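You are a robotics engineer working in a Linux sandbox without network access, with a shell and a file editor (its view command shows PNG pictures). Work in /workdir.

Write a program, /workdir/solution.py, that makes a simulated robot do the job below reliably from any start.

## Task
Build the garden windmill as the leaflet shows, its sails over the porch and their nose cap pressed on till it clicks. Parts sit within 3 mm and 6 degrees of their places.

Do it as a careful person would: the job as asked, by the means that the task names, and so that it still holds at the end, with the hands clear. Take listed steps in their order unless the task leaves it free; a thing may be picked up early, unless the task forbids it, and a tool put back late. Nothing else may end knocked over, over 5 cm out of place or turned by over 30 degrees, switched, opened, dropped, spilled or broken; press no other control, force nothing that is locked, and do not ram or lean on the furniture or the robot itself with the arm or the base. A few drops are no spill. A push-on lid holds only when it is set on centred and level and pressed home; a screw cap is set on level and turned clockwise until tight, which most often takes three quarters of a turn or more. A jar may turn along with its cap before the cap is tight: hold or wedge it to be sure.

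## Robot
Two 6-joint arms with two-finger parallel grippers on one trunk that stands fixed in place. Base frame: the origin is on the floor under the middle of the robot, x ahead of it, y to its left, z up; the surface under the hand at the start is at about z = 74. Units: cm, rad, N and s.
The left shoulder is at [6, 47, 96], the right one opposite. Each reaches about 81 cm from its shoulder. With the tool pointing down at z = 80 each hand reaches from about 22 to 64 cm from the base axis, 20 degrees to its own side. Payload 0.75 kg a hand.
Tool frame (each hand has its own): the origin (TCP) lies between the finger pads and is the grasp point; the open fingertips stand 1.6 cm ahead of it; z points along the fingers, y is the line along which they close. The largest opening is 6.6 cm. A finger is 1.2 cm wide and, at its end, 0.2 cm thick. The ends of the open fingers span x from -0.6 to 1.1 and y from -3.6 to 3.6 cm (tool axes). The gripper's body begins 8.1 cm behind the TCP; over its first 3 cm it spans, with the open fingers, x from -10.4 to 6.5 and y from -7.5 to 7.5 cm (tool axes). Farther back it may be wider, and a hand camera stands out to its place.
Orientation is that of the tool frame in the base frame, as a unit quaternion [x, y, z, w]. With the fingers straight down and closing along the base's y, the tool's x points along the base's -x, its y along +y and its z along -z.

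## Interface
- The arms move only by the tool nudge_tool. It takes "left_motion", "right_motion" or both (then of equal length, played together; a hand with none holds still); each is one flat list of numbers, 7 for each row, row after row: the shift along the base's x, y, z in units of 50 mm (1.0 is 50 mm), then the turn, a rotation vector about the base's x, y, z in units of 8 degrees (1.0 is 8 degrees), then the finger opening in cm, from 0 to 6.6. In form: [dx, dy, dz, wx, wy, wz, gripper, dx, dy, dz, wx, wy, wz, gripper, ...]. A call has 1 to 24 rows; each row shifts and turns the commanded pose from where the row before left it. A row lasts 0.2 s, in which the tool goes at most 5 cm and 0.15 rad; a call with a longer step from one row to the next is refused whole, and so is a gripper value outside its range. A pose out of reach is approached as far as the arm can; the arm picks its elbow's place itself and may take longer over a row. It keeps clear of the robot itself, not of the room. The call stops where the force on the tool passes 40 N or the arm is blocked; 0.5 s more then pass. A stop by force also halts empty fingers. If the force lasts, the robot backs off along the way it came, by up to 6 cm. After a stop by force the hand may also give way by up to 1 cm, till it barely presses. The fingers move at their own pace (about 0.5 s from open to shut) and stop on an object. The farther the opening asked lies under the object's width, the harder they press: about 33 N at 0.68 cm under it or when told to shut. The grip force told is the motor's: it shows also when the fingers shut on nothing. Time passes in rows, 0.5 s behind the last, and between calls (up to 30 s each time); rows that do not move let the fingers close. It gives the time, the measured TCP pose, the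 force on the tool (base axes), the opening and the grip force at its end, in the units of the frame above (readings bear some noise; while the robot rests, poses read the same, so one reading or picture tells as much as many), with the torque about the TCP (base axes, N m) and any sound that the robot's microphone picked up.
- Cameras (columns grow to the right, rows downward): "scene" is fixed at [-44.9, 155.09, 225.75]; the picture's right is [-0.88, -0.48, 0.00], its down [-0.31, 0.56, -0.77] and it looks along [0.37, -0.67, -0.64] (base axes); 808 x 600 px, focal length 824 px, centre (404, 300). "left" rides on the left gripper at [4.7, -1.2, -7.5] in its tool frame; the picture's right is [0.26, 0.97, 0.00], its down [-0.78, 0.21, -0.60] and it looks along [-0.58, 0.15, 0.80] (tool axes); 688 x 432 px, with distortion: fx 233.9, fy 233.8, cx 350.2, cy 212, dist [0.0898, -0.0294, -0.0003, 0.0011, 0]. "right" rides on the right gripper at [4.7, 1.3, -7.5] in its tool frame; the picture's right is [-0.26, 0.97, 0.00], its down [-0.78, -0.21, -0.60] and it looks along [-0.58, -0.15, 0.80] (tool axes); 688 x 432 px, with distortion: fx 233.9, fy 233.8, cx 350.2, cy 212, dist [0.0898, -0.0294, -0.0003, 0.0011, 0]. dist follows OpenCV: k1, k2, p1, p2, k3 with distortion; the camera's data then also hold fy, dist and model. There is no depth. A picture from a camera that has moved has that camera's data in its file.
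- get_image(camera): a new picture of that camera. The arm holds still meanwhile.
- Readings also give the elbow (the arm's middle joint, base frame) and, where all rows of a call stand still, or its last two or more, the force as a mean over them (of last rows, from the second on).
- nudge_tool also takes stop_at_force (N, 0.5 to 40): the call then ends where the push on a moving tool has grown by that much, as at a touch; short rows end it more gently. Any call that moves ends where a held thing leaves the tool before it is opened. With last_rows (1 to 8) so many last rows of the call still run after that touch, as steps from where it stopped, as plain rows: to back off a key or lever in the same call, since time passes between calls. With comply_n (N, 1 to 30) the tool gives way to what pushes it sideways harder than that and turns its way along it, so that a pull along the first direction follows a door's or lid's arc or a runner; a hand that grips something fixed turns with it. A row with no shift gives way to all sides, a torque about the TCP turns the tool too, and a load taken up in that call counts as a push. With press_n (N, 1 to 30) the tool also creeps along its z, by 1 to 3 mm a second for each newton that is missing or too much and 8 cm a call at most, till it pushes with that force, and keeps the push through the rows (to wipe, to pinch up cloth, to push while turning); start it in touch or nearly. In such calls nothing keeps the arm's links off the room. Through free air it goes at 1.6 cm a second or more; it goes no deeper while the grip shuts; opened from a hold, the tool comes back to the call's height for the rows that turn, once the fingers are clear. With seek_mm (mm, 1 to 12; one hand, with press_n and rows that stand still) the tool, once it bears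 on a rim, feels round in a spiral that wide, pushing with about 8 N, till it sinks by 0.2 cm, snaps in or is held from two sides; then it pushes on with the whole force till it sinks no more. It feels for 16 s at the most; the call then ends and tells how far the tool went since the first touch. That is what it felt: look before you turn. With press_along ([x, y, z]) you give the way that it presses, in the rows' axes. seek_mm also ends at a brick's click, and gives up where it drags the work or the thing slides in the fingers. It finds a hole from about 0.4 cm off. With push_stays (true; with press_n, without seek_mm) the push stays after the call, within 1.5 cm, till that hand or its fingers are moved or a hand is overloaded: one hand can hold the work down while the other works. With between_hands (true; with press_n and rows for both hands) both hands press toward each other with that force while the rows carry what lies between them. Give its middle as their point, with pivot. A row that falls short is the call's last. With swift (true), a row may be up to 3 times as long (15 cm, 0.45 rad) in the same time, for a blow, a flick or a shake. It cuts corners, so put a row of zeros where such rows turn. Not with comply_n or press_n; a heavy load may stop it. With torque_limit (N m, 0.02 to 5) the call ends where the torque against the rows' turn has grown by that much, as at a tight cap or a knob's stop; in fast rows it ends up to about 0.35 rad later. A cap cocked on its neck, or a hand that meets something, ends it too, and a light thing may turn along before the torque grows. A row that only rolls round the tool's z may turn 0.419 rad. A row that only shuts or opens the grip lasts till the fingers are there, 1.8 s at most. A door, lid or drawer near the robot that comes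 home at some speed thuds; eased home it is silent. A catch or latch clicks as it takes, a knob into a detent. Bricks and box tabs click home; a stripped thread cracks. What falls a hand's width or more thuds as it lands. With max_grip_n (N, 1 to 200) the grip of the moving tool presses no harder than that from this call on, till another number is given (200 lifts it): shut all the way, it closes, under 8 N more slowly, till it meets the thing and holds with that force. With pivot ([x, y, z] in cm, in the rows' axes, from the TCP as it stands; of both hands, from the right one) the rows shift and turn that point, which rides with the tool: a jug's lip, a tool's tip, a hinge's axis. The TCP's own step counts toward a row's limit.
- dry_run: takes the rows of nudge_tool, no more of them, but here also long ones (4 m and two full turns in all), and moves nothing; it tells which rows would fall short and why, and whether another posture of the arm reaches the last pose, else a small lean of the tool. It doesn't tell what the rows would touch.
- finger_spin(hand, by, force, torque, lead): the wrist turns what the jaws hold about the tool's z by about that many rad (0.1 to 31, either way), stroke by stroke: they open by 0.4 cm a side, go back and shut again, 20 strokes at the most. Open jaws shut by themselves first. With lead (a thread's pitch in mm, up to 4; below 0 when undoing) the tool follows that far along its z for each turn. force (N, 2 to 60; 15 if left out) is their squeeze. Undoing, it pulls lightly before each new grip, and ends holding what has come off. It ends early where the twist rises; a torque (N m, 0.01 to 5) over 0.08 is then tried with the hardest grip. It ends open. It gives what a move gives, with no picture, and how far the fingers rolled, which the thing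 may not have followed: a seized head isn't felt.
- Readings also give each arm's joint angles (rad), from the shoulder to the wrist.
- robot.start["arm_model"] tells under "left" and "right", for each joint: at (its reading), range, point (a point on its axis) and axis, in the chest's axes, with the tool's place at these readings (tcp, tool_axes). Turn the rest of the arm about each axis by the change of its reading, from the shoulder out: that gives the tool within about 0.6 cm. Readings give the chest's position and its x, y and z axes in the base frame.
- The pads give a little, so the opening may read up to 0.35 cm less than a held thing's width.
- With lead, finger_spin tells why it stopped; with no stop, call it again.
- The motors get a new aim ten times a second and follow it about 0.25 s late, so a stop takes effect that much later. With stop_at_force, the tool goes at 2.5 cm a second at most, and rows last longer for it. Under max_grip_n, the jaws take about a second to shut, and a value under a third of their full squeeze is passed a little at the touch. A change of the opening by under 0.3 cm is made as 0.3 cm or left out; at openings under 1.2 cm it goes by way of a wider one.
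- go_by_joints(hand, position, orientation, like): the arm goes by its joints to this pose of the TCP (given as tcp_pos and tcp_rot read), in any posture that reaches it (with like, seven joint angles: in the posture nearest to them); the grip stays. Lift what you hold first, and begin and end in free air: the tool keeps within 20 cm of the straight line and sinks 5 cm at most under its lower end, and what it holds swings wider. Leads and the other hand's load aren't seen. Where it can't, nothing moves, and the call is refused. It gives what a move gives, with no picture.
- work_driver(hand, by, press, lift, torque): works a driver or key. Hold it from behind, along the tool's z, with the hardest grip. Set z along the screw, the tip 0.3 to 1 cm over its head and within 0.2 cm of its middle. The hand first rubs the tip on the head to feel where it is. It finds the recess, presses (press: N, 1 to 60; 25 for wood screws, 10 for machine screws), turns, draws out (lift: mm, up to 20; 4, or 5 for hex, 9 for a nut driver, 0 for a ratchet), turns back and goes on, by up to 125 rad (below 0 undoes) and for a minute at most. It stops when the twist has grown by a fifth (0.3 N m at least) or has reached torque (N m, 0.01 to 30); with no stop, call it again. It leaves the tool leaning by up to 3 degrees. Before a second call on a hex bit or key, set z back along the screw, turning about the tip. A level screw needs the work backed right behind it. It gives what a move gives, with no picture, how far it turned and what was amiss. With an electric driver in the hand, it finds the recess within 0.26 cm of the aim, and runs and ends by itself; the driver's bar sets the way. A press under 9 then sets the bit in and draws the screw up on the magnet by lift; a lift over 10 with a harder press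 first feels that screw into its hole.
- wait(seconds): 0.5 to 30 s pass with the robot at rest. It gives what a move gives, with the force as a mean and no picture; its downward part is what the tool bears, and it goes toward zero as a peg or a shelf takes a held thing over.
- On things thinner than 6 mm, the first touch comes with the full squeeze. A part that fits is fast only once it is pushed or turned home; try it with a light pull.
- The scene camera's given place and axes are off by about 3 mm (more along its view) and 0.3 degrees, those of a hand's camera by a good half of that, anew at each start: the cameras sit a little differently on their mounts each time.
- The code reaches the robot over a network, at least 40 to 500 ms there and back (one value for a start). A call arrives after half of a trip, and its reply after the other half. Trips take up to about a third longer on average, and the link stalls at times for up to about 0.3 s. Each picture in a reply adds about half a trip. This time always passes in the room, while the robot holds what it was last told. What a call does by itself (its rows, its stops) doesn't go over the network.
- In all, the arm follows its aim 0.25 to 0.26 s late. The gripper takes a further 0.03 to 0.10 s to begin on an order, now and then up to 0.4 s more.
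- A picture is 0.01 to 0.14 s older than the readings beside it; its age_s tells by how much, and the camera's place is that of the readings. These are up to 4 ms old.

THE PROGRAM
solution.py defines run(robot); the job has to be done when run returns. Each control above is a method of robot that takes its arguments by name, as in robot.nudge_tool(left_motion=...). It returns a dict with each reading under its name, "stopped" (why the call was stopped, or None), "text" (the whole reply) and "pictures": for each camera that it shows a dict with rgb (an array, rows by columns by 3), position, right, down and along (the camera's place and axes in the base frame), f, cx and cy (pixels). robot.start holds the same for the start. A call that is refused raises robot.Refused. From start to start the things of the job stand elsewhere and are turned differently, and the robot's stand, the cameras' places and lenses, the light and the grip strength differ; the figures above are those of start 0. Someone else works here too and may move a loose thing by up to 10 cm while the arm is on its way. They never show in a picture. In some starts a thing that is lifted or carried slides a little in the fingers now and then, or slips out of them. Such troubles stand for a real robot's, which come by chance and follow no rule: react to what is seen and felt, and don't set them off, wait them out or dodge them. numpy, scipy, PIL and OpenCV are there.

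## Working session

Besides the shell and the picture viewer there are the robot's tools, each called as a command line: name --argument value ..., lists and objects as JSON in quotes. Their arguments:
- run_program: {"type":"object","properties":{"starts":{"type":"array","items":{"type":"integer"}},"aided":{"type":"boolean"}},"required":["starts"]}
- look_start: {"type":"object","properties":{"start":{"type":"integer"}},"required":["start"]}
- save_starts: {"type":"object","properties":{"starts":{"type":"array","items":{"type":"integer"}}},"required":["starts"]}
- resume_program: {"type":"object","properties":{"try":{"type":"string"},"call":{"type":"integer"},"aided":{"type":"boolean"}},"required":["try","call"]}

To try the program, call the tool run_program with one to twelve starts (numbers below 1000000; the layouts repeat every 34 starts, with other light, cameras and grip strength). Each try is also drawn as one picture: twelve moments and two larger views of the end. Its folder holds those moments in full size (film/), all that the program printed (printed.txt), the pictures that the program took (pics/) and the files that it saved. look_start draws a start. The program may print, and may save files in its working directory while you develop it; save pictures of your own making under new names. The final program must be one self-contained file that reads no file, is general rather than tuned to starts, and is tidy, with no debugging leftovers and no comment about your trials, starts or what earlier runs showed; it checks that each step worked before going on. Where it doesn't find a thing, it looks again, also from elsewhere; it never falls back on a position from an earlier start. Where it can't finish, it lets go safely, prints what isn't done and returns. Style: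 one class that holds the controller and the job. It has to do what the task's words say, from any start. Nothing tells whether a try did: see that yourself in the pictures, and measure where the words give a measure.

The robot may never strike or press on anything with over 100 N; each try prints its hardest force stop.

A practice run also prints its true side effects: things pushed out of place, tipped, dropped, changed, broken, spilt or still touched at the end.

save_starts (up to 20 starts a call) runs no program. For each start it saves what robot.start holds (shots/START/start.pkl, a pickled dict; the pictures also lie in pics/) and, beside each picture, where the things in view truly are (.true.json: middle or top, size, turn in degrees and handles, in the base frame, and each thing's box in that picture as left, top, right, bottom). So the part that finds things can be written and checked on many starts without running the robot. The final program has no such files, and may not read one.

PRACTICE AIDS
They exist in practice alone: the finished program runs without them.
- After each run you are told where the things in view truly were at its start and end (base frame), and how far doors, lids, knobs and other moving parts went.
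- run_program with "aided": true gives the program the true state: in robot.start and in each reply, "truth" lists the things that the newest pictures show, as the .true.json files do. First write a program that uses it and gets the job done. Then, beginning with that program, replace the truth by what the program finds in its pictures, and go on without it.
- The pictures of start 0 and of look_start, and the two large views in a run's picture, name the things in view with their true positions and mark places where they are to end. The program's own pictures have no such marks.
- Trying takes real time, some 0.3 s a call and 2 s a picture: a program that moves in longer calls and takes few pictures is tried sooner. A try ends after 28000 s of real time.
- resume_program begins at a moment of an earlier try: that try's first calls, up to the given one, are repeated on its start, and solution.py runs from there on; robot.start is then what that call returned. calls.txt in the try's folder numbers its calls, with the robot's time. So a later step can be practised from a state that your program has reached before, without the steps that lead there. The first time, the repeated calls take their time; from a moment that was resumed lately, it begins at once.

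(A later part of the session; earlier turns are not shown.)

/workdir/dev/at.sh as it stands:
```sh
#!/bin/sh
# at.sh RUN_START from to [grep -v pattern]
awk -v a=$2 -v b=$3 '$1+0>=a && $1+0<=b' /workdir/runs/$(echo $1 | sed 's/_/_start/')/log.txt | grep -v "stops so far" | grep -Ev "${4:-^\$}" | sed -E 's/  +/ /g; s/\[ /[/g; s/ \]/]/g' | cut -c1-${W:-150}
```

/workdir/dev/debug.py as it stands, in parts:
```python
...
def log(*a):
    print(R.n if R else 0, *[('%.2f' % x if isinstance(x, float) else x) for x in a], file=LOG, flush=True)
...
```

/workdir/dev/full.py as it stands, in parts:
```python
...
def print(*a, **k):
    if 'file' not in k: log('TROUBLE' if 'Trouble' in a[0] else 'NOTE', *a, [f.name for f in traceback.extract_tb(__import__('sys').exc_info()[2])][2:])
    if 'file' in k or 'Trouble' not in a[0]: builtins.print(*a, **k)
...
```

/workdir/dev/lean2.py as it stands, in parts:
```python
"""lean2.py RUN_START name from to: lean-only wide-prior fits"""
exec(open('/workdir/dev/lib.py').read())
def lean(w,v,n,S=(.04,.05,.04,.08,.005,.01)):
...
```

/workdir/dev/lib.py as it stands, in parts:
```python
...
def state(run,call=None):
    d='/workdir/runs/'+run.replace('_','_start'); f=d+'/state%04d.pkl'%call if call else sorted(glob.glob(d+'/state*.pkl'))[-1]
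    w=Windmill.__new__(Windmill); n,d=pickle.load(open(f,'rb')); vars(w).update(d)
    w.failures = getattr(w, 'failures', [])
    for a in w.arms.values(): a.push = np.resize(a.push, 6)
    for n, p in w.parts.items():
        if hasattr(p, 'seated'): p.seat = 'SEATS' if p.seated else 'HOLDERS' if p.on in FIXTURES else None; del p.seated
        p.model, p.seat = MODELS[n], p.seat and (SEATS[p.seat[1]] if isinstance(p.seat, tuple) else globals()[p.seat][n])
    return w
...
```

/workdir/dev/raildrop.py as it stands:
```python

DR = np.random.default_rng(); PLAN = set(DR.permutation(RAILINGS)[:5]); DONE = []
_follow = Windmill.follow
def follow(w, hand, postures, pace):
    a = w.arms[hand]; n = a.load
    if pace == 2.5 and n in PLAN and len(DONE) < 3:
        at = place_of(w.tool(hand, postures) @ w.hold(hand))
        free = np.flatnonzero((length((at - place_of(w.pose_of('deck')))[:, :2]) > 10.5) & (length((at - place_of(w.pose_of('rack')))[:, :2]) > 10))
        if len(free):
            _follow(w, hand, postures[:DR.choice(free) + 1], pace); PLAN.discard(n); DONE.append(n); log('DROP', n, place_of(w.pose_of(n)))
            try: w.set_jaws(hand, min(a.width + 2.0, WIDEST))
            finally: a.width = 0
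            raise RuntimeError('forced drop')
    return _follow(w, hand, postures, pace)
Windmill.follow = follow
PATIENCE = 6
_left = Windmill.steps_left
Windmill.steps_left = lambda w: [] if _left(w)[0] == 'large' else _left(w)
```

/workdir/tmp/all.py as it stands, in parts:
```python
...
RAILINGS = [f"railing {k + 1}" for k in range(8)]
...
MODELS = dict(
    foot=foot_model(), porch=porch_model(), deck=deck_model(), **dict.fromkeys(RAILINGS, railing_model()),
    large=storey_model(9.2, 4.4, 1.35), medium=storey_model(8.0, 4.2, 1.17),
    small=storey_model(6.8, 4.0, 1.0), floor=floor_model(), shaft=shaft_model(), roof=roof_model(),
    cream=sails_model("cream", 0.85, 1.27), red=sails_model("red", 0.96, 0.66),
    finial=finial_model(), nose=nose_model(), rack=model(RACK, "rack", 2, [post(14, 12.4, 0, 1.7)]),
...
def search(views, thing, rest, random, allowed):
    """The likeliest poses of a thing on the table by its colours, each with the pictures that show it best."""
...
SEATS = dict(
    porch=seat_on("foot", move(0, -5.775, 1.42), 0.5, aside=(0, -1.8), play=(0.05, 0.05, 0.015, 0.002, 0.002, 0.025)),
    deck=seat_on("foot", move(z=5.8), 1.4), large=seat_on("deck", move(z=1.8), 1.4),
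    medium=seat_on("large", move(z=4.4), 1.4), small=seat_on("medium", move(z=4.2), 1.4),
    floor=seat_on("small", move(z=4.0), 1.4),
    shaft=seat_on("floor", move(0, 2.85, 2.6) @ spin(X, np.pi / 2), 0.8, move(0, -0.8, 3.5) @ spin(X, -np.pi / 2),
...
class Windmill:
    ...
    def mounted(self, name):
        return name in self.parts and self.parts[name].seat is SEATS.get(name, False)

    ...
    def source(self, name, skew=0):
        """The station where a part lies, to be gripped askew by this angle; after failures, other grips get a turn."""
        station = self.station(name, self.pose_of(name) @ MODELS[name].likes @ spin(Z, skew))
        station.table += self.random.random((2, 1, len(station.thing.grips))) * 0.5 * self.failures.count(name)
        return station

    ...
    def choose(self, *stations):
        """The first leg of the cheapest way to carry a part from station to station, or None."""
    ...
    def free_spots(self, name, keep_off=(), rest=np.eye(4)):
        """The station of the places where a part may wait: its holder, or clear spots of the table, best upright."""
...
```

run_program --starts '[241,242,243,244,245,246,247,248]'

```text
start 241: the program ran to its end; ended at 579 s after 407 calls; force stops 0; side effects: none; picture: runs/059_start241/film.png
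truly, at the start (base frame, cm): windmill foot middle [55.2, -17.2, 77.6], turned 68.0 degrees; porch middle [41.5, -9.3, 75.9], turned -25.0 degrees; stage deck middle [64.4, 8.1, 75.6], turned -2.0 degrees; white railing middle [41.5, 7.7, 76.6], turned -97.0 degrees; white railing middle [40.6, 0.7, 76.6], turned -97.0 degrees; white railing middle [44.9, 7.2, 76.6], turned -97.0 degrees; white railing middle [44.0, 0.3, 76.6], turned -97.0 degrees; white railing middle [48.2, 6.8, 76.6], turned -97.0 degrees; white railing middle [47.4, -0.1, 76.6], turned -97.0 degrees; white railing middle [51.6, 6.4, 76.6], turned -97.0 degrees; white railing middle [50.7, -0.6, 76.6], turned -97.0 degrees; large thatched storey middle [72.3, 28.0, 76.9], turned -34.0 degrees; medium thatched storey middle [57.0, 29.5, 76.8], turned 125.0 degrees; small thatched storey middle [42.5, 25.1, 76.7], turned 41.0 degrees; green cap floor middle [34.3, -20.0, 75.3], turned -13.0 degrees; windshaft middle [33.2, -55.1, 80.0], turned -121.0 degrees
truly, at the end (base frame, cm): windmill foot middle [36.8, -13.6, 77.6], turned -2.0 degrees; stage deck middle [36.7, -13.6, 81.4], turned -91.0 degrees; white railing middle [31.2, -18.9, 82.2], turned -46.0 degrees; white railing middle [39.4, -4.5, 75.1], turned -26.0 degrees; white railing middle [45.0, 7.2, 76.6], turned -97.0 degrees; white railing middle [44.1, 0.3, 76.6], turned -97.0 degrees; white railing middle [48.4, 6.8, 76.6], turned -97.0 degrees; white railing middle [47.5, -0.1, 76.6], turned -97.0 degrees; white railing middle [51.7, 6.4, 76.6], turned -97.0 degrees; white railing middle [36.5, -21.3, 82.2], turned 179.0 degrees; large thatched storey middle [72.3, 28.0, 76.9], turned -34.0 degrees; medium thatched storey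 middle [57.0, 29.5, 76.8], turned 125.0 degrees; small thatched storey middle [42.5, 25.1, 76.7], turned 41.0 degrees; green cap floor middle [61.4, -59.0, 75.3], turned -112.0 degrees; windshaft middle [33.2, -55.1, 80.0], turned -121.0 degrees; cap roof middle [32.2, -33.3, 76.0], turned -48.0 degrees
Not done, or not seen in place: railing 2, railing 3, railing 4, railing 5, railing 6, railing 7, large, medium, small, floor, shaft, roof, cream, red, nose, finial.

start 242: the program ran to its end; ended at 872 s after 658 calls; force stops 0; side effects: none; picture: runs/059_start242/film.png
truly, at the start (base frame, cm): windmill foot middle [59.8, -7.4, 77.6], turned 88.0 degrees; porch middle [35.1, 0.2, 75.9], turned 92.0 degrees; stage deck middle [55.8, 14.4, 75.6], turned -103.0 degrees; white railing middle [31.5, 22.7, 76.6], turned -86.0 degrees; white railing middle [32.0, 15.7, 76.6], turned -86.0 degrees; white railing middle [34.9, 22.9, 76.6], turned -86.0 degrees; white railing middle [35.4, 15.9, 76.6], turned -86.0 degrees; white railing middle [38.3, 23.2, 76.6], turned -86.0 degrees; white railing middle [38.8, 16.2, 76.6], turned -86.0 degrees; white railing middle [41.7, 23.4, 76.6], turned -86.0 degrees; white railing middle [42.2, 16.4, 76.6], turned -86.0 degrees; large thatched storey middle [64.4, 32.1, 76.9], turned -13.0 degrees; medium thatched storey middle [44.4, 34.5, 76.8], turned -49.0 degrees; small thatched storey middle [35.6, 47.2, 76.7], turned -157.0 degrees; green cap floor middle [32.9, -18.5, 75.3], turned -101.0 degrees; windshaft middle [30.7, -41.4, 80.0], turned -106.0 degrees
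truly, at the end (base frame, cm): windmill foot middle [32.9, 2.1, 77.6], turned 1.0 degrees; stage deck middle [32.9, 2.1, 81.4], turned -90.0 degrees; white railing middle [27.5, -3.3, 82.2], turned 135.0 degrees; white railing middle [25.2, 2.1, 82.2], turned -90.0 degrees; white railing middle [27.5, 7.6, 82.2], turned -135.0 degrees; white railing middle [33.0, 9.8, 82.2], turned -180.0 degrees; white railing middle [38.4, 7.5, 82.2], turned -45.0 degrees; white railing middle [40.6, 2.1, 82.2], turned 90.0 degrees; white railing middle [38.4, -3.3, 82.2], turned -135.0 degrees; white railing middle [32.9, -5.6, 82.2], turned 180.0 degrees; large thatched storey middle [64.4, 32.1, 76.9], turned -13.0 degrees; medium thatched storey middle [44.4, 34.5, 76.8], turned -49.0 degrees; small thatched storey middle [35.6, 47.2, 76.7], turned -157.0 degrees; green cap floor middle [32.9, -18.5, 75.3], turned -101.0 degrees; cap roof middle [38.8, -49.5, 76.0], turned -96.0 degrees; cream sail pair middle [58.5, -51.3, 74.6], turned 58.0 degrees
Not done, or not seen in place: large, medium, small, floor, shaft, roof, cream, red, nose, finial.

start 243: the program ran to its end; ended at 845 s after 592 calls; force stops 0; side effects: none; picture: runs/059_start243/film.png
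truly, at the start (base frame, cm): windmill foot middle [53.1, 3.6, 77.6], turned -103.0 degrees; porch middle [33.9, 33.1, 75.9], turned -146.0 degrees; stage deck middle [52.4, 28.1, 75.6], turned 16.0 degrees; white railing middle [30.3, 24.8, 76.6], turned -86.0 degrees; white railing middle [30.9, 17.8, 76.6], turned -86.0 degrees; white railing middle [33.7, 25.0, 76.6], turned -86.0 degrees; white railing middle [34.3, 18.0, 76.6], turned -86.0 degrees; white railing middle [37.1, 25.3, 76.6], turned -86.0 degrees; white railing middle [37.7, 18.3, 76.6], turned -86.0 degrees; white railing middle [40.5, 25.5, 76.6], turned -86.0 degrees; white railing middle [41.0, 18.6, 76.6], turned -86.0 degrees; large thatched storey middle [42.2, 45.1, 76.9], turned 3.0 degrees; medium thatched storey middle [26.2, 49.5, 76.8], turned -59.0 degrees; small thatched storey middle [23.7, 33.8, 76.7], turned -98.0 degrees; green cap floor middle [37.7, -2.7, 75.3], turned -171.0 degrees; windshaft middle [41.9, -42.1, 80.0], turned -102.0 degrees
truly, at the end (base frame, cm): windmill foot middle [36.5, 4.8, 77.6], turned 0.0 degrees; stage deck middle [36.5, 4.8, 81.4], turned -1.0 degrees; white railing middle [36.4, -2.9, 82.2], turned 179.0 degrees; white railing middle [41.9, -0.7, 82.2], turned 44.0 degrees; white railing middle [44.2, 4.7, 82.2], turned 89.0 degrees; white railing middle [42.0, 10.1, 82.2], turned -46.0 degrees; white railing middle [36.7, 12.5, 82.2], turned -1.0 degrees; white railing middle [31.1, 10.3, 82.2], turned -136.0 degrees; white railing middle [28.8, 5.0, 82.2], turned -91.0 degrees; white railing middle [31.0, -0.6, 82.2], turned -46.0 degrees; large thatched storey middle [42.2, 45.1, 76.9], turned 3.0 degrees; medium thatched storey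 middle [26.2, 49.5, 76.8], turned -59.0 degrees; small thatched storey middle [23.7, 33.8, 76.7], turned -98.0 degrees; green cap floor middle [55.4, -44.8, 75.3], turned -26.0 degrees; windshaft middle [41.9, -42.1, 80.0], turned -102.0 degrees; cap roof middle [35.3, -15.4, 76.0], turned -166.0 degrees
Not done, or not seen in place: large, medium, small, floor, shaft, roof, cream, red, nose, finial.

start 244: the program ran to its end; ended at 1394 s after 814 calls; force stops 0; side effects: none; picture: runs/059_start244/film.png
truly, at the start (base frame, cm): windmill foot middle [56.7, -9.3, 77.6], turned -164.0 degrees; porch middle [45.4, 2.5, 75.9], turned -23.0 degrees; stage deck middle [63.2, 12.7, 75.6], turned -112.0 degrees; white railing middle [41.0, 18.7, 76.6], turned -109.0 degrees; white railing middle [38.7, 12.1, 76.6], turned -109.0 degrees; white railing middle [44.2, 17.6, 76.6], turned -109.0 degrees; white railing middle [42.0, 11.0, 76.6], turned -109.0 degrees; white railing middle [47.4, 16.5, 76.6], turned -109.0 degrees; white railing middle [45.2, 9.9, 76.6], turned -109.0 degrees; white railing middle [50.7, 15.4, 76.6], turned -109.0 degrees; white railing middle [48.4, 8.8, 76.6], turned -109.0 degrees; large thatched storey middle [71.8, 28.8, 76.9], turned -2.0 degrees; medium thatched storey middle [60.1, 32.6, 76.8], turned -176.0 degrees; small thatched storey middle [47.3, 31.8, 76.7], turned 95.0 degrees; green cap floor middle [34.0, -20.1, 75.3], turned -67.0 degrees; windshaft middle [31.2, -43.7, 80.0], turned -95.0 degrees
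truly, at the end (base frame, cm): windmill foot middle [39.2, -4.1, 77.6], turned 0.0 degrees; stage deck middle [39.2, -4.0, 81.4], turned -179.0 degrees; white railing middle [33.9, -9.6, 82.2], turned -44.0 degrees; white railing middle [31.5, -4.2, 82.2], turned -89.0 degrees; white railing middle [33.6, 1.3, 82.2], turned -134.0 degrees; white railing middle [39.1, 3.7, 82.2], turned 1.0 degrees; white railing middle [44.5, 1.5, 82.2], turned -44.0 degrees; white railing middle [46.9, -3.9, 82.2], turned -89.0 degrees; white railing middle [44.7, -9.4, 82.2], turned -134.0 degrees; white railing middle [39.3, -11.8, 82.2], turned 1.0 degrees; large thatched storey middle [71.8, 28.8, 76.9], turned -2.0 degrees; medium thatched storey middle [60.1, 32.6, 76.8], turned -176.0 degrees; small thatched storey middle [47.3, 31.8, 76.7], turned 95.0 degrees; green cap floor middle [34.0, -20.1, 75.3], turned -67.0 degrees; windshaft middle [31.2, -43.7, 80.0], turned -95.0 degrees; cap roof middle [33.0, -32.2, 76.0], turned -91.0 degrees
Not done, or not seen in place: large, medium, small, floor, shaft, roof, cream, red, nose, finial.

start 245: the program ran to its end; ended at 302 s after 232 calls; force stops 0; side effects: none; picture: runs/059_start245/film.png
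truly, at the start (base frame, cm): windmill foot middle [48.5, 3.7, 77.6], turned -75.0 degrees; porch middle [24.2, 0.1, 75.9], turned 155.0 degrees; stage deck middle [46.7, 28.3, 75.6], turned -4.0 degrees; white railing middle [23.5, 31.2, 76.6], turned -96.0 degrees; white railing middle [22.8, 24.2, 76.6], turned -96.0 degrees; white railing middle [26.9, 30.8, 76.6], turned -96.0 degrees; white railing middle [26.2, 23.8, 76.6], turned -96.0 degrees; white railing middle [30.3, 30.4, 76.6], turned -96.0 degrees; white railing middle [29.5, 23.4, 76.6], turned -96.0 degrees; white railing middle [33.7, 30.0, 76.6], turned -96.0 degrees; white railing middle [32.9, 23.1, 76.6], turned -96.0 degrees; large thatched storey middle [58.3, 53.3, 76.9], turned -148.0 degrees; medium thatched storey middle [41.4, 44.1, 76.8], turned -83.0 degrees; small thatched storey middle [29.7, 48.0, 76.7], turned 121.0 degrees; green cap floor middle [33.7, -6.3, 75.3], turned -136.0 degrees; windshaft middle [34.1, -40.0, 80.0], turned -113.0 degrees
truly, at the end (base frame, cm): stage deck middle [40.0, 10.9, 81.4], turned 52.0 degrees; white railing middle [23.6, 31.1, 76.6], turned -96.0 degrees; white railing middle [27.0, 30.8, 76.6], turned -96.0 degrees; white railing middle [26.3, 23.8, 76.6], turned -96.0 degrees; white railing middle [30.4, 30.4, 76.6], turned -96.0 degrees; white railing middle [46.0, 6.2, 82.2], turned 51.0 degrees; white railing middle [35.9, 21.8, 74.7], turned -106.0 degrees; white railing middle [33.0, 23.1, 76.6], turned -97.0 degrees; large thatched storey middle [58.3, 53.3, 76.9], turned -148.0 degrees; medium thatched storey middle [41.4, 44.1, 76.8], turned -83.0 degrees; small thatched storey middle [29.7, 48.0, 76.7], turned 121.0 degrees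; green cap floor middle [33.7, -6.3, 75.3], turned -136.0 degrees; cream sail pair middle [45.1, -33.4, 74.6], turned -76.0 degrees; red sail pair middle [59.7, -19.7, 74.6], turned -88.0 degrees; red finial middle [23.9, -8.5, 75.9], turned 160.0 degrees; railing stand middle [28.3, 27.1, 74.8], turned -96.0 degrees
Not done, or not seen in place: railing 1, railing 2, railing 4, railing 5, railing 6, railing 7, railing 8, large, medium, small, floor, shaft, roof, cream, red, nose, finial.

start 246: the program ran to its end; ended at 461 s after 331 calls; force stops 0; side effects: none; picture: runs/059_start246/film.png
truly, at the start (base frame, cm): windmill foot middle [57.2, 3.2, 77.6], turned -19.0 degrees; porch middle [42.4, 11.9, 75.9], turned -48.0 degrees; stage deck middle [55.2, 25.7, 75.6], turned -92.0 degrees; white railing middle [33.2, 27.2, 76.6], turned -90.0 degrees; white railing middle [33.3, 20.2, 76.6], turned -90.0 degrees; white railing middle [36.6, 27.3, 76.6], turned -90.0 degrees; white railing middle [36.7, 20.3, 76.6], turned -90.0 degrees; white railing middle [40.0, 27.3, 76.6], turned -90.0 degrees; white railing middle [40.1, 20.3, 76.6], turned -90.0 degrees; white railing middle [43.4, 27.3, 76.6], turned -90.0 degrees; white railing middle [43.5, 20.3, 76.6], turned -90.0 degrees; large thatched storey middle [59.7, 41.5, 76.9], turned 89.0 degrees; medium thatched storey middle [72.0, 31.0, 76.8], turned -66.0 degrees; small thatched storey middle [43.5, 43.8, 76.7], turned -119.0 degrees; green cap floor middle [38.3, -6.6, 75.3], turned 89.0 degrees; windshaft middle [39.0, -40.2, 80.0], turned -116.0 degrees
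truly, at the end (base frame, cm): windmill foot middle [39.6, 4.7, 77.6], turned -1.0 degrees; stage deck middle [39.6, 4.7, 81.4], turned 179.0 degrees; white railing middle [39.5, -3.0, 82.2], turned 179.0 degrees; white railing middle [30.7, 16.3, 74.7], turned -59.0 degrees; white railing middle [36.6, 27.3, 76.6], turned -90.0 degrees; white railing middle [36.7, 20.3, 76.6], turned -90.0 degrees; white railing middle [40.0, 27.3, 76.6], turned -90.0 degrees; white railing middle [40.1, 20.3, 76.6], turned -90.0 degrees; white railing middle [43.4, 27.3, 76.6], turned -90.0 degrees; white railing middle [43.5, 20.3, 76.6], turned -90.0 degrees; large thatched storey middle [59.7, 41.5, 76.9], turned 89.0 degrees; medium thatched storey middle [72.0, 31.0, 76.8], turned -66.0 degrees; small thatched storey middle [43.5, 43.8, 76.7], turned -119.0 degrees; green cap floor middle [53.1, -50.9, 75.3], turned -30.0 degrees; windshaft middle [39.0, -40.2, 80.0], turned -116.0 degrees; cap roof middle [36.0, -27.9, 76.0], turned -69.0 degrees
Not done, or not seen in place: railing 2, railing 3, railing 4, railing 5, railing 6, railing 7, railing 8, large, medium, small, floor, shaft, roof, cream, red, nose, finial.

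start 247: the program ran to its end; ended at 906 s after 536 calls; force stops 0; side effects: mill stage on the floor; mill rail8 on the floor; mill rail1 is still touched; picture: runs/059_start247/film.png
truly, at the start (base frame, cm): windmill foot middle [42.4, 3.2, 77.6], turned -158.0 degrees; porch middle [36.1, -28.7, 75.9], turned -169.0 degrees; stage deck middle [45.5, 23.1, 75.6], turned -76.0 degrees; white railing middle [23.4, 21.3, 76.6], turned -83.0 degrees; white railing middle [24.2, 14.3, 76.6], turned -83.0 degrees; white railing middle [26.8, 21.7, 76.6], turned -83.0 degrees; white railing middle [27.6, 14.7, 76.6], turned -83.0 degrees; white railing middle [30.2, 22.1, 76.6], turned -83.0 degrees; white railing middle [31.0, 15.1, 76.6], turned -83.0 degrees; white railing middle [33.5, 22.5, 76.6], turned -83.0 degrees; white railing middle [34.3, 15.5, 76.6], turned -83.0 degrees; large thatched storey middle [28.3, 50.9, 76.9], turned -70.0 degrees; medium thatched storey middle [45.1, 44.8, 76.8], turned -112.0 degrees; small thatched storey middle [29.2, 34.7, 76.7], turned 59.0 degrees; green cap floor middle [65.6, -22.1, 75.3], turned -137.0 degrees; windshaft middle [41.0, -37.1, 80.0], turned -89.0 degrees
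truly, at the end (base frame, cm): windmill foot middle [33.5, -1.0, 77.6], turned 17.0 degrees; porch middle [35.2, -6.5, 77.3], turned 17.0 degrees; white railing middle [24.5, 14.4, 76.6], turned -83.0 degrees; white railing middle [40.6, 6.4, 74.9], turned -76.0 degrees; white railing middle [1.8, -42.1, 0.2], turned 7.0 degrees; large thatched storey middle [28.3, 50.9, 76.9], turned -70.0 degrees; medium thatched storey middle [45.1, 44.8, 76.8], turned -112.0 degrees; small thatched storey middle [29.2, 34.7, 76.7], turned 59.0 degrees; green cap floor middle [65.6, -22.1, 75.3], turned -137.0 degrees; windshaft middle [41.0, -37.1, 80.0], turned -89.0 degrees; cap roof middle [45.3, -52.4, 76.0], turned -52.0 degrees; cream sail pair middle [60.1, -41.3, 74.6], turned -79.0 degrees; red sail pair middle [54.2, -10.2, 74.6], turned 18.0 degrees; red finial middle [53.1, -26.6, 75.9], turned -35.0 degrees; yellow nose cap middle [45.6, -22.9, 74.8], turned -154.0 degrees; socket block middle [38.5, -37.1, 75.6], turned -89.0 degrees
Not done, or not seen in place: deck, railing 2, railing 3, railing 4, railing 5, railing 6, railing 7, large, medium, small, floor, shaft, roof, cream, red, nose, finial.

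start 248: the program ran to its end; ended at 989 s after 697 calls; force stops 0; side effects: none; picture: runs/059_start248/film.png
truly, at the start (base frame, cm): windmill foot middle [43.0, -12.4, 77.6], turned -101.0 degrees; porch middle [25.9, -15.0, 75.9], turned 57.0 degrees; stage deck middle [56.2, 8.1, 75.6], turned 139.0 degrees; white railing middle [27.8, 13.7, 76.6], turned -101.0 degrees; white railing middle [26.4, 6.8, 76.6], turned -101.0 degrees; white railing middle [31.1, 13.0, 76.6], turned -101.0 degrees; white railing middle [29.8, 6.2, 76.6], turned -101.0 degrees; white railing middle [34.5, 12.4, 76.6], turned -101.0 degrees; white railing middle [33.1, 5.5, 76.6], turned -101.0 degrees; white railing middle [37.8, 11.7, 76.6], turned -101.0 degrees; white railing middle [36.4, 4.9, 76.6], turned -101.0 degrees; large thatched storey middle [67.9, 31.5, 76.9], turned 116.0 degrees; medium thatched storey middle [50.9, 34.6, 76.8], turned -161.0 degrees; small thatched storey middle [33.1, 23.0, 76.7], turned -90.0 degrees; green cap floor middle [28.6, -5.8, 75.3], turned 170.0 degrees; windshaft middle [23.8, -54.1, 80.0], turned -117.0 degrees
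truly, at the end (base frame, cm): windmill foot middle [38.8, -10.5, 77.6], turned -84.0 degrees; stage deck middle [38.8, -10.5, 81.4], turned 95.0 degrees; white railing middle [31.2, -11.2, 82.2], turned 95.0 degrees; white railing middle [33.9, -16.4, 82.2], turned 140.0 degrees; white railing middle [39.5, -18.2, 82.2], turned -175.0 degrees; white railing middle [44.8, -15.4, 82.2], turned -129.0 degrees; white railing middle [46.5, -9.8, 82.2], turned -84.0 degrees; white railing middle [43.7, -4.5, 82.2], turned -40.0 degrees; white railing middle [38.0, -2.9, 82.2], turned 6.0 degrees; white railing middle [32.8, -5.6, 82.2], turned -130.0 degrees; large thatched storey middle [67.9, 31.5, 76.9], turned 116.0 degrees; medium thatched storey middle [50.9, 34.6, 76.8], turned -161.0 degrees; small thatched storey middle [33.1, 23.0, 76.7], turned -90.0 degrees; green cap floor middle [56.2, -25.0, 75.3], turned -30.0 degrees; cap roof middle [25.5, -31.5, 76.0], turned -133.0 degrees; cream sail pair middle [38.6, -33.5, 74.6], turned -105.0 degrees
Not done, or not seen in place: large, medium, small, floor, shaft, roof, cream, red, nose, finial.
```

```bash
cd /workdir; for s in 241 242 243 244 245 246 247 248; do echo "## $s"; grep "DROP\|TROUBLE\|plan railing.* [345]\.[24]0 " runs/059_start$s/log.txt | grep -v "forced drop" | sed "s/TROUBLE Trouble with the//; s/\['advance.*'\(.*\)'\]/\1/" | cut -c1-130 | awk '{k=$0; sub(/^[0-9]+ /,"",k); if (k==p) printf " %s",$1; else printf "\n%s",$0; p=k}'; echo; done
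```

```text
## 241

381 DROP railing 7 [37.78 -1.78 85.2 ]
405  railing 7: no hand can turn the railing 7 over. turn_over 405 405 405 405
## 242

101  foot: the foot is not where it was. ['place_foot', 'slide_foot', 'reach_for']
321 DROP railing 2 [41.14  8.83 86.27]
## 243

## 244

356 plan railing 1 to deck skew 0.00 left 2.99 5.40 0.64
367 DROP railing 1 [48.36  2.19 86.15]
380 plan railing 1 to None skew 0.00 left 54.37 5.40 -0.94
406 plan railing 1 to deck skew 0.00 left 24.47 5.40 0.87
## 245

214 DROP railing 2 [37.03 23.1  85.44]
231  railing 2: no hand can turn the railing 2 over. turn_over 231 231 231 231
## 246

313 DROP railing 2 [32.69 14.69 85.2 ]
330  railing 2: no hand can turn the railing 2 over. turn_over 330 330 330 330
## 247

246 plan railing 1 to deck skew 0.00 left 1.92 5.40 -0.34
323 DROP railing 2 [39.49  8.88 83.26]
351  railing 2: the deck is not where it was. watch
398  railing 2: the railing 2 does not sit right. ['deliver', 'confirm']
451  railing 2: the deck is nowhere to be seen. [] 493 534
## 248

287 DROP railing 2 [31.68 -1.58 85.97]
321  railing 2: the railing 2 is nowhere to be seen. []
571 DROP railing 7 [38.8   0.   85.69]
597 plan railing 7 to deck skew 0.00 left 24.56 5.40 0.94
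```

```bash
cd /workdir && W=190 dev/at.sh 059_247 323 420 "head pan\|cand\|hover\|lower" | head -70; python - <<'EOF'
import cv2,glob,numpy as np
ims=[]
for s,c in ((241,402),(242,336),(245,228),(246,327),(247,340),(248,300)):
    fs=sorted(glob.glob(f'/workdir/runs/059_start{s}/v*.jpg')); 
    import re
    drop=int(re.search(r'(\d+) DROP',open(f'/workdir/runs/059_start{s}/log.txt').read())[1])
    fs=[f for f in fs if int(f[-8:-4])>drop][:2]
    for f in fs:
        im=cv2.imread(f)[20:340,140:560]; cv2.putText(im,f'{s}:{f[-8:-4]}',(4,18),0,.6,(0,255,0),2); ims.append(im)
cv2.imwrite('/workdir/tmp/a.png',np.vstack([np.hstack(ims[i:i+4]) for i in range(0,12,4)]))
EOF
```

```text
323 DROP railing 2 [39.49 8.88 83.26]
324 TROUBLE Trouble with the railing 2: forced drop. ['advance', '<genexpr>', 'carry', 'deliver', 'travel', 'follow']
336 cand white [39.43 6.08 74.] 88.21 0.23 0.48 1.00
336 cand white [39.32 5.81 74.] 83.36 0.27 0.52 1.00
336 cand white [39.46 5.87 74.] 87.86 0.25 0.49 1.00
336 cand white [19.97 1.05 74.] 95.52 0.06 0.16 1.00
336 cand white [36.77 6.87 74.25] 25.64 0.06 0.14 0.00
336 cand white [37.78 3.78 74.25] -161.86 0.08 0.00 0.00
336 cand white [37.78 3.78 74.25] -161.28 0.08 0.00 0.00
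336 ===== railing 2 cpu 93
336 plan railing 2 to deck skew 0.00 left 1.24 0.50 0.64
338 upset railing 2 1 [0.07 0.01 -0.01 -0. -0. -0.03] 6.93
338 look left dec:51 foo:25 rac:52 rai2:32
342 look left foo:29 dec:46 rai2:21 rac:33
342 at grip [0.07 -0.1 0.03 0. 0. 0.]
345 look left dec:1 foo:9 rai2:57 rai7:55
345 held 0.39 [-0.09 -0.17 0. -0.12 -0. 0.]
347 look left dec:10 red:60 rai2:36 rai8:9 flo:56 rai1:9 nos:63
350 jump railing 2 [0.48 0.25 -1.14 0.01 0.78 -0.07]
350 look right dec:3 red:27 rai1:8 sha:32 rai8:9 blo:79 flo:46 nos:73 fin:62 rai2:46
351 look left dec:10 red:59 rai2:46 rai8:11 flo:58 rai1:12 nos:64
351 TROUBLE Trouble with the railing 2: the deck is not where it was. ['advance', '<genexpr>', 'carry', 'deliver', 'watch']
354 look left red:62 dec:13 rai2:50 flo:57 rai8:7 rai1:9 nos:61 fin:64
354 held 0.39 [0.44 0.12 -1.07 -0.15 0.77 -0.05]
356 look left dec:1 rai2:32 rai7:6
358 upset railing 2 1 [0.38 -0.12 -0.36 -0.02 -0.03 -0.01] 8.56
358 look right foo:31 dec:4 red:40 rac:63 rai2:38
359 look left dec:1 rai2:37 rai7:7
363 look right foo:43 dec:3 red:46 rac:56 rai2:32
364 look left dec:0 rai7:73
364 hover [0. 0. 0.35] [0.1 -0.43 0.83 -0.01 -0.01 -0.01] [-0.04 0.15 -0.15]
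365 NOTE heard: thud
367 look right foo:43 dec:3 red:48 rac:52 rai2:31
368 look left dec:0 rai7:67
368 hover [0. 0. 0.35] [0. -0.25 0.81 -0.01 -0.01 -0.01] [-0.03 0.26 -0.3]
371 look right foo:44 dec:4 red:47 rac:54 rai2:31
372 look left dec:0 rai7:62
372 hover [0. 0. 0.35] [0.09 -0.2 0.69 -0.02 -0.01 -0.01] [-0.06 0.35 -0.45]
375 upset railing 2 1 [-0.12 -0.03 0.07 -0.01 0.07 -0.02] 7.16
375 look right foo:44 dec:4 red:47 rac:51 rai2:36
376 look left dec:1 rai7:63
376 hover [0. 0. 0.35] [0.1 -0.21 0.63 -0.09 -0. -0.03] [-0.07 0.41 -0.58]
377 lower [0.13 -0.07 0.66 -0.02 -0.01 -0.] [0. 0. 0.]
378 lower [0.25 -0.03 0.5 -0.02 -0.01 -0.] [0. 0. 0.]
379 lower [0.26 0.02 0.43 -0.02 -0.01 0.] [0. 0. 0.]
380 lower [0.27 0.08 0.31 -0.01 -0.01 -0.] [0. 0. 0.]
381 lower [0.29 0.11 0.26 -0.01 -0.01 -0.] [0. 0. 0.]
382 lower [0.33 0.18 0.08 -0.01 -0.01 0.] [0. 0. 0.]
383 lower [0.33 0.19 0.06 -0.01 -0.01 0.] [0. 0. 0.]
384 lower [0.34 0.2 0.06 -0.01 -0.01 0.01] [0. 0. 0.]
385 upset railing 2 1 [-0.46 0.02 0.26 -0.01 0.23 -0.03] 6.91
385 look right foo:43 dec:3 red:46 rac:55 rai2:36
386 look left dec:2
391 look left dec:5 rac:58 med:71 rai7:40 rai2:3
392 look right foo:42 dec:4 red:45 rac:64 rai2:11 rai7:51 rai4:22
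392 left railing 2 False [-0. 0. -0. 0. 0. -0.]
396 look left foo:27 rac:58 dec:3 rai2:9
398 look left dec:0 foo:37 red:55 rac:39 flo:46 rai2:14
398 review railing 2 -2
398 TROUBLE Trouble with the railing 2: the railing 2 does not sit right. ['deliver', 'confirm']
400 look left dec:1 foo:46 rac:43 rai8:2 rai1:2 red:48 rai2:12
402 look left dec:3 foo:40 rac:50 rai4:44 rai2:9
402 review railing 2 -2
408 cand white [40.96 6.79 74.] -76.35 0.14 0.37 1.00
408 cand white [39.61 6.23 74.] -74.51 0.24 0.44 1.00
408 cand white [38.91 7.29 74.] 33.74 0.15 0.28 1.00
408 cand white [15.05 13.46 74.] -61.79 0.12 0.14 1.00
408 cand white [15.18 15.61 74.] 115.12 0.13 0.14 1.00
408 cand white [18.41 8.5 74.] -56.00 0.03 0.10 1.00
408 cand white [15.08 17.28 74.] 109.35 0.13 0.14 1.00
```

View /workdir/tmp/a.png

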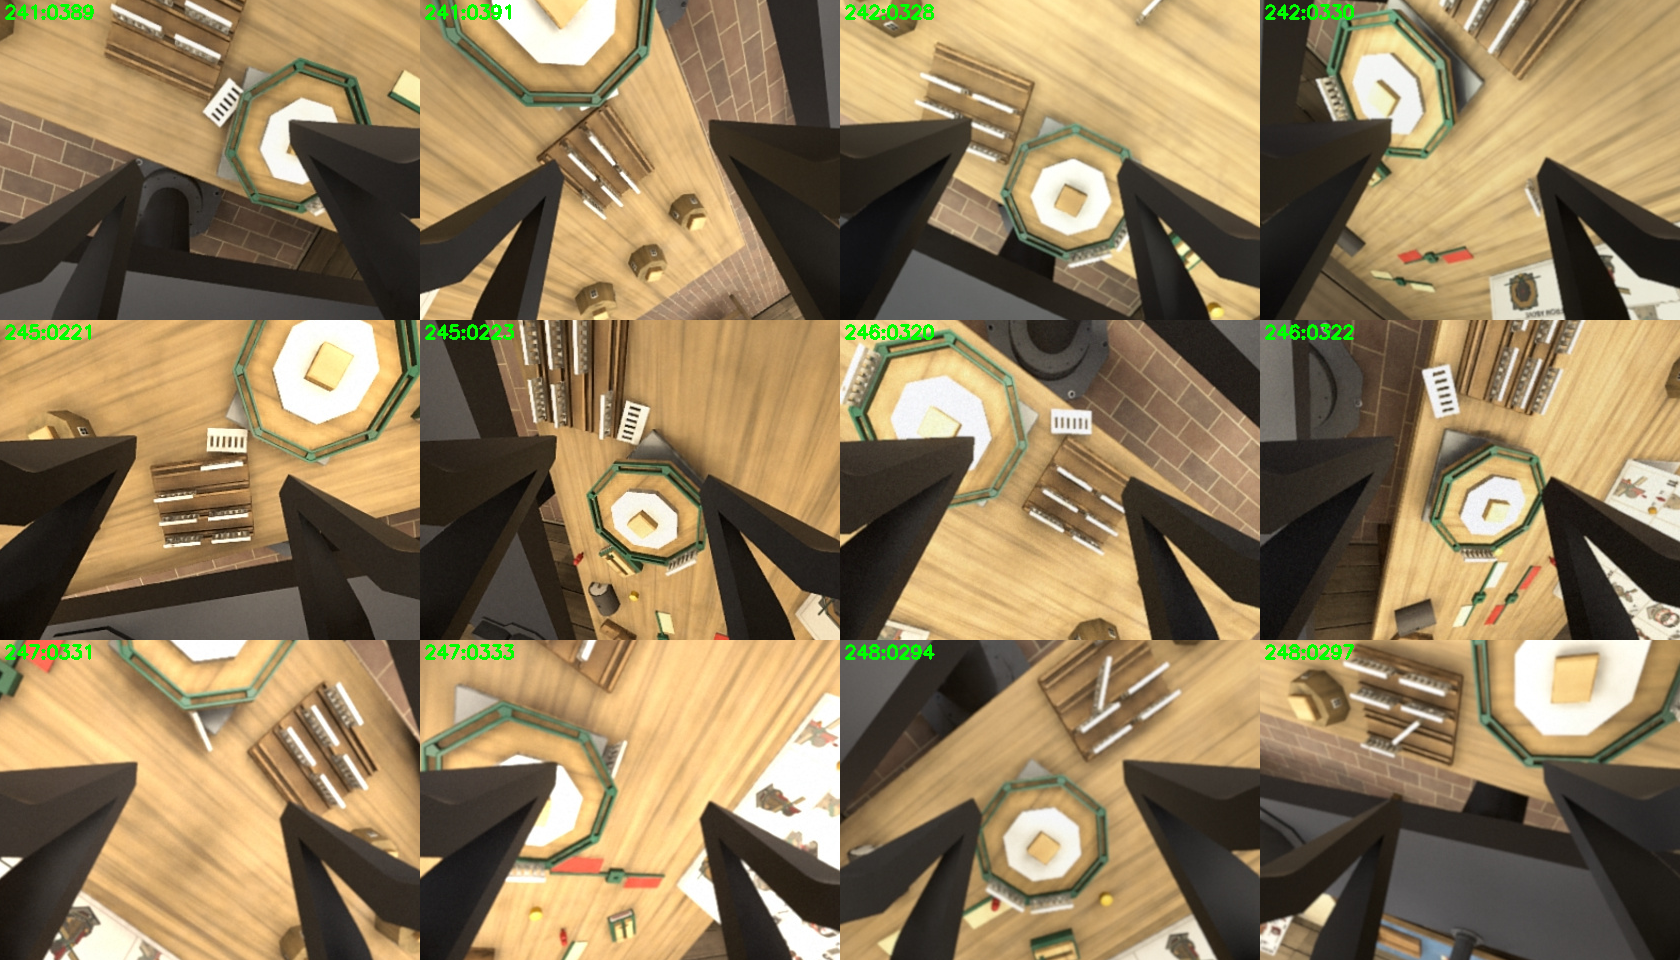

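```bash
cd /workdir && cat src/f_motion.py | sed -n '/def follow/,$p'; cat > tmp/t.py <<'EOF'
exec(open('/workdir/dev/lib.py').read())
import re
for d in sorted(glob.glob('/workdir/runs/05[789]*')):
    run=d.split('/')[-1].replace('start','')
    for c,n,cost in re.findall(r'(\d+) plan (railing \d) to deck skew 0.00 \w+ (\S+) 5.40',open(d+'/log.txt').read()):
        if float(cost)>15 or not os.path.exists(d+'/state%04d.pkl'%int(c)): continue
        w=state(run,int(c)); src=w.source(n); wide=np.array([g.width>1 for g in MODELS[n].grips]); src.table[...,wide]=np.inf
        goal=w.goal(n,[SEATS[n]]); p=w.choose(src,goal); q=w.choose(src,w.free_spots(n),goal)
        alt={}
        for m in RAILINGS:
            if not w.mounted(m):
                s=w.source(m); s.table[...,wide]=np.inf; r=w.choose(s,goal); alt[m[-1]]=r and round(float(r.cost),1)
        print(run,n,cost,p and round(p.cost,2),q and round(q.cost,2),alt,flush=True)
EOF
python tmp/t.py
```

```text
    def follow(self, hand, postures, pace):
        """Goes through these postures at so many cm a row, starting and ending gently."""
        arm = self.arms[hand]
        if not arm.in_step:
            self.set_aim(hand, self.aims(hand, arm.joints, 0))
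        track = np.vstack([arm.joints, postures])
        marks = np.cumsum(np.r_[0, strides(track, pace, 0.13) + 1e-9])
        speeds = np.ones(int(marks[-1]) + 2)
        speeds[[0, -1]] = 0.5
        track = resample(track, marks, np.cumsum(np.r_[0, speeds]) * marks[-1] / speeds.sum())
        ways = np.clip(np.diff(track, axis=0) / 0.0005, -1, 1)
        arm.parked = False
        return self.drive(**{hand: self.aims(hand, track, np.vstack([0.8 * ways[0], ways]))})

    def glide(self, hand, tool, pace=1.0):
        """Takes the tool straight to this pose."""
        start = self.tool(hand) @ PAD
        way = start @ twist(np.linspace(0, untwist(inv(start) @ tool @ PAD), 13)[1:]) @ inv(PAD)
        return self.follow(hand, self.posture(hand, way), pace)

    def back_off(self, hand, ends, pace=1.0):
        """Takes the tool straight to the first of these poses that is within reach, if any."""
        usable = joint_room(self.joints_for(hand, np.array(ends))) > -0.09
        if usable.any():
            self.glide(hand, ends[usable.argmax()], pace)

    def edge_to(self, hand, joints, straight=False):
        """A short, exact move. To go straight after a turn of direction, it first takes up the friction."""
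        start = self.arms[hand].joints
        ways = np.clip((joints - start) / 0.001, -1, 1)
        if straight:
            self.set_aim(hand, self.aims(hand, start, 0.7 * ways))
        return self.set_aim(hand, self.aims(hand, joints, ways))

    def poise(self, hand, tool, back):
        """Brings the tool exactly to a pose in free air, every joint coming from the side that `back` lies on."""
        goal = self.posture(hand, tool)
        away = self.posture(hand, shifted(tool, back)) - goal
        self.edge_to(hand, goal + np.copysign(np.maximum(np.abs(away), RUN_UP), away))
        self.edge_to(hand, goal)

057_218 railing 1 2.16 21.46 0.15 {'1': 21.5, '2': 1.3, '3': 21.4, '4': 1.9, '5': 21.4, '6': 21.7, '7': 21.5, '8': 21.7}
057_224 railing 1 1.77 None 0.15 {'1': None, '2': None, '3': None, '4': None, '5': 1.2, '6': None, '7': 1.0, '8': None}
057_224 railing 8 1.69 None None {'2': 0.2, '3': 0.2, '4': 0.2, '5': 0.2, '6': 0.2, '7': 0.2, '8': None}
057_227 railing 1 1.86 None 0.15 {'1': None, '2': None, '3': None, '4': None, '5': 1.3, '6': None, '7': 0.8, '8': 2.8}
058_230 railing 1 2.03 None 0.22 {'1': None, '2': None, '3': None, '4': None, '5': None, '6': None, '7': None, '8': None}
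058_231 railing 1 1.96 2.05 0.19 {'1': 2.0, '2': 2.1, '3': 2.2, '4': 2.1, '5': 2.3, '6': 2.2, '7': 1.4, '8': 2.1}
058_236 railing 1 1.79 None 0.19 {'1': None, '2': None, '3': None, '4': None, '5': None, '6': None, '7': 1.6, '8': None}
058_237 railing 2 2.32 None 0.26 {'1': 1.4, '2': None, '3': 0.7, '4': 2.3, '5': 0.5, '6': 1.8, '7': 0.4, '8': 1.3}
058_238 railing 1 2.06 2.13 0.16 {'1': 2.1, '2': 22.1, '3': 0.9, '4': 21.6, '5': 0.6, '6': 2.1, '7': 0.5, '8': 1.3}
059_244 railing 1 2.99 None 0.43 {'1': None, '2': None, '3': None, '4': None, '5': None, '6': None, '7': 1.0, '8': None}
059_247 railing 1 1.92 None 0.16 {'1': None, '2': None, '3': 1.3, '4': None, '5': 0.9, '6': 21.1, '7': 0.7, '8': None}
```

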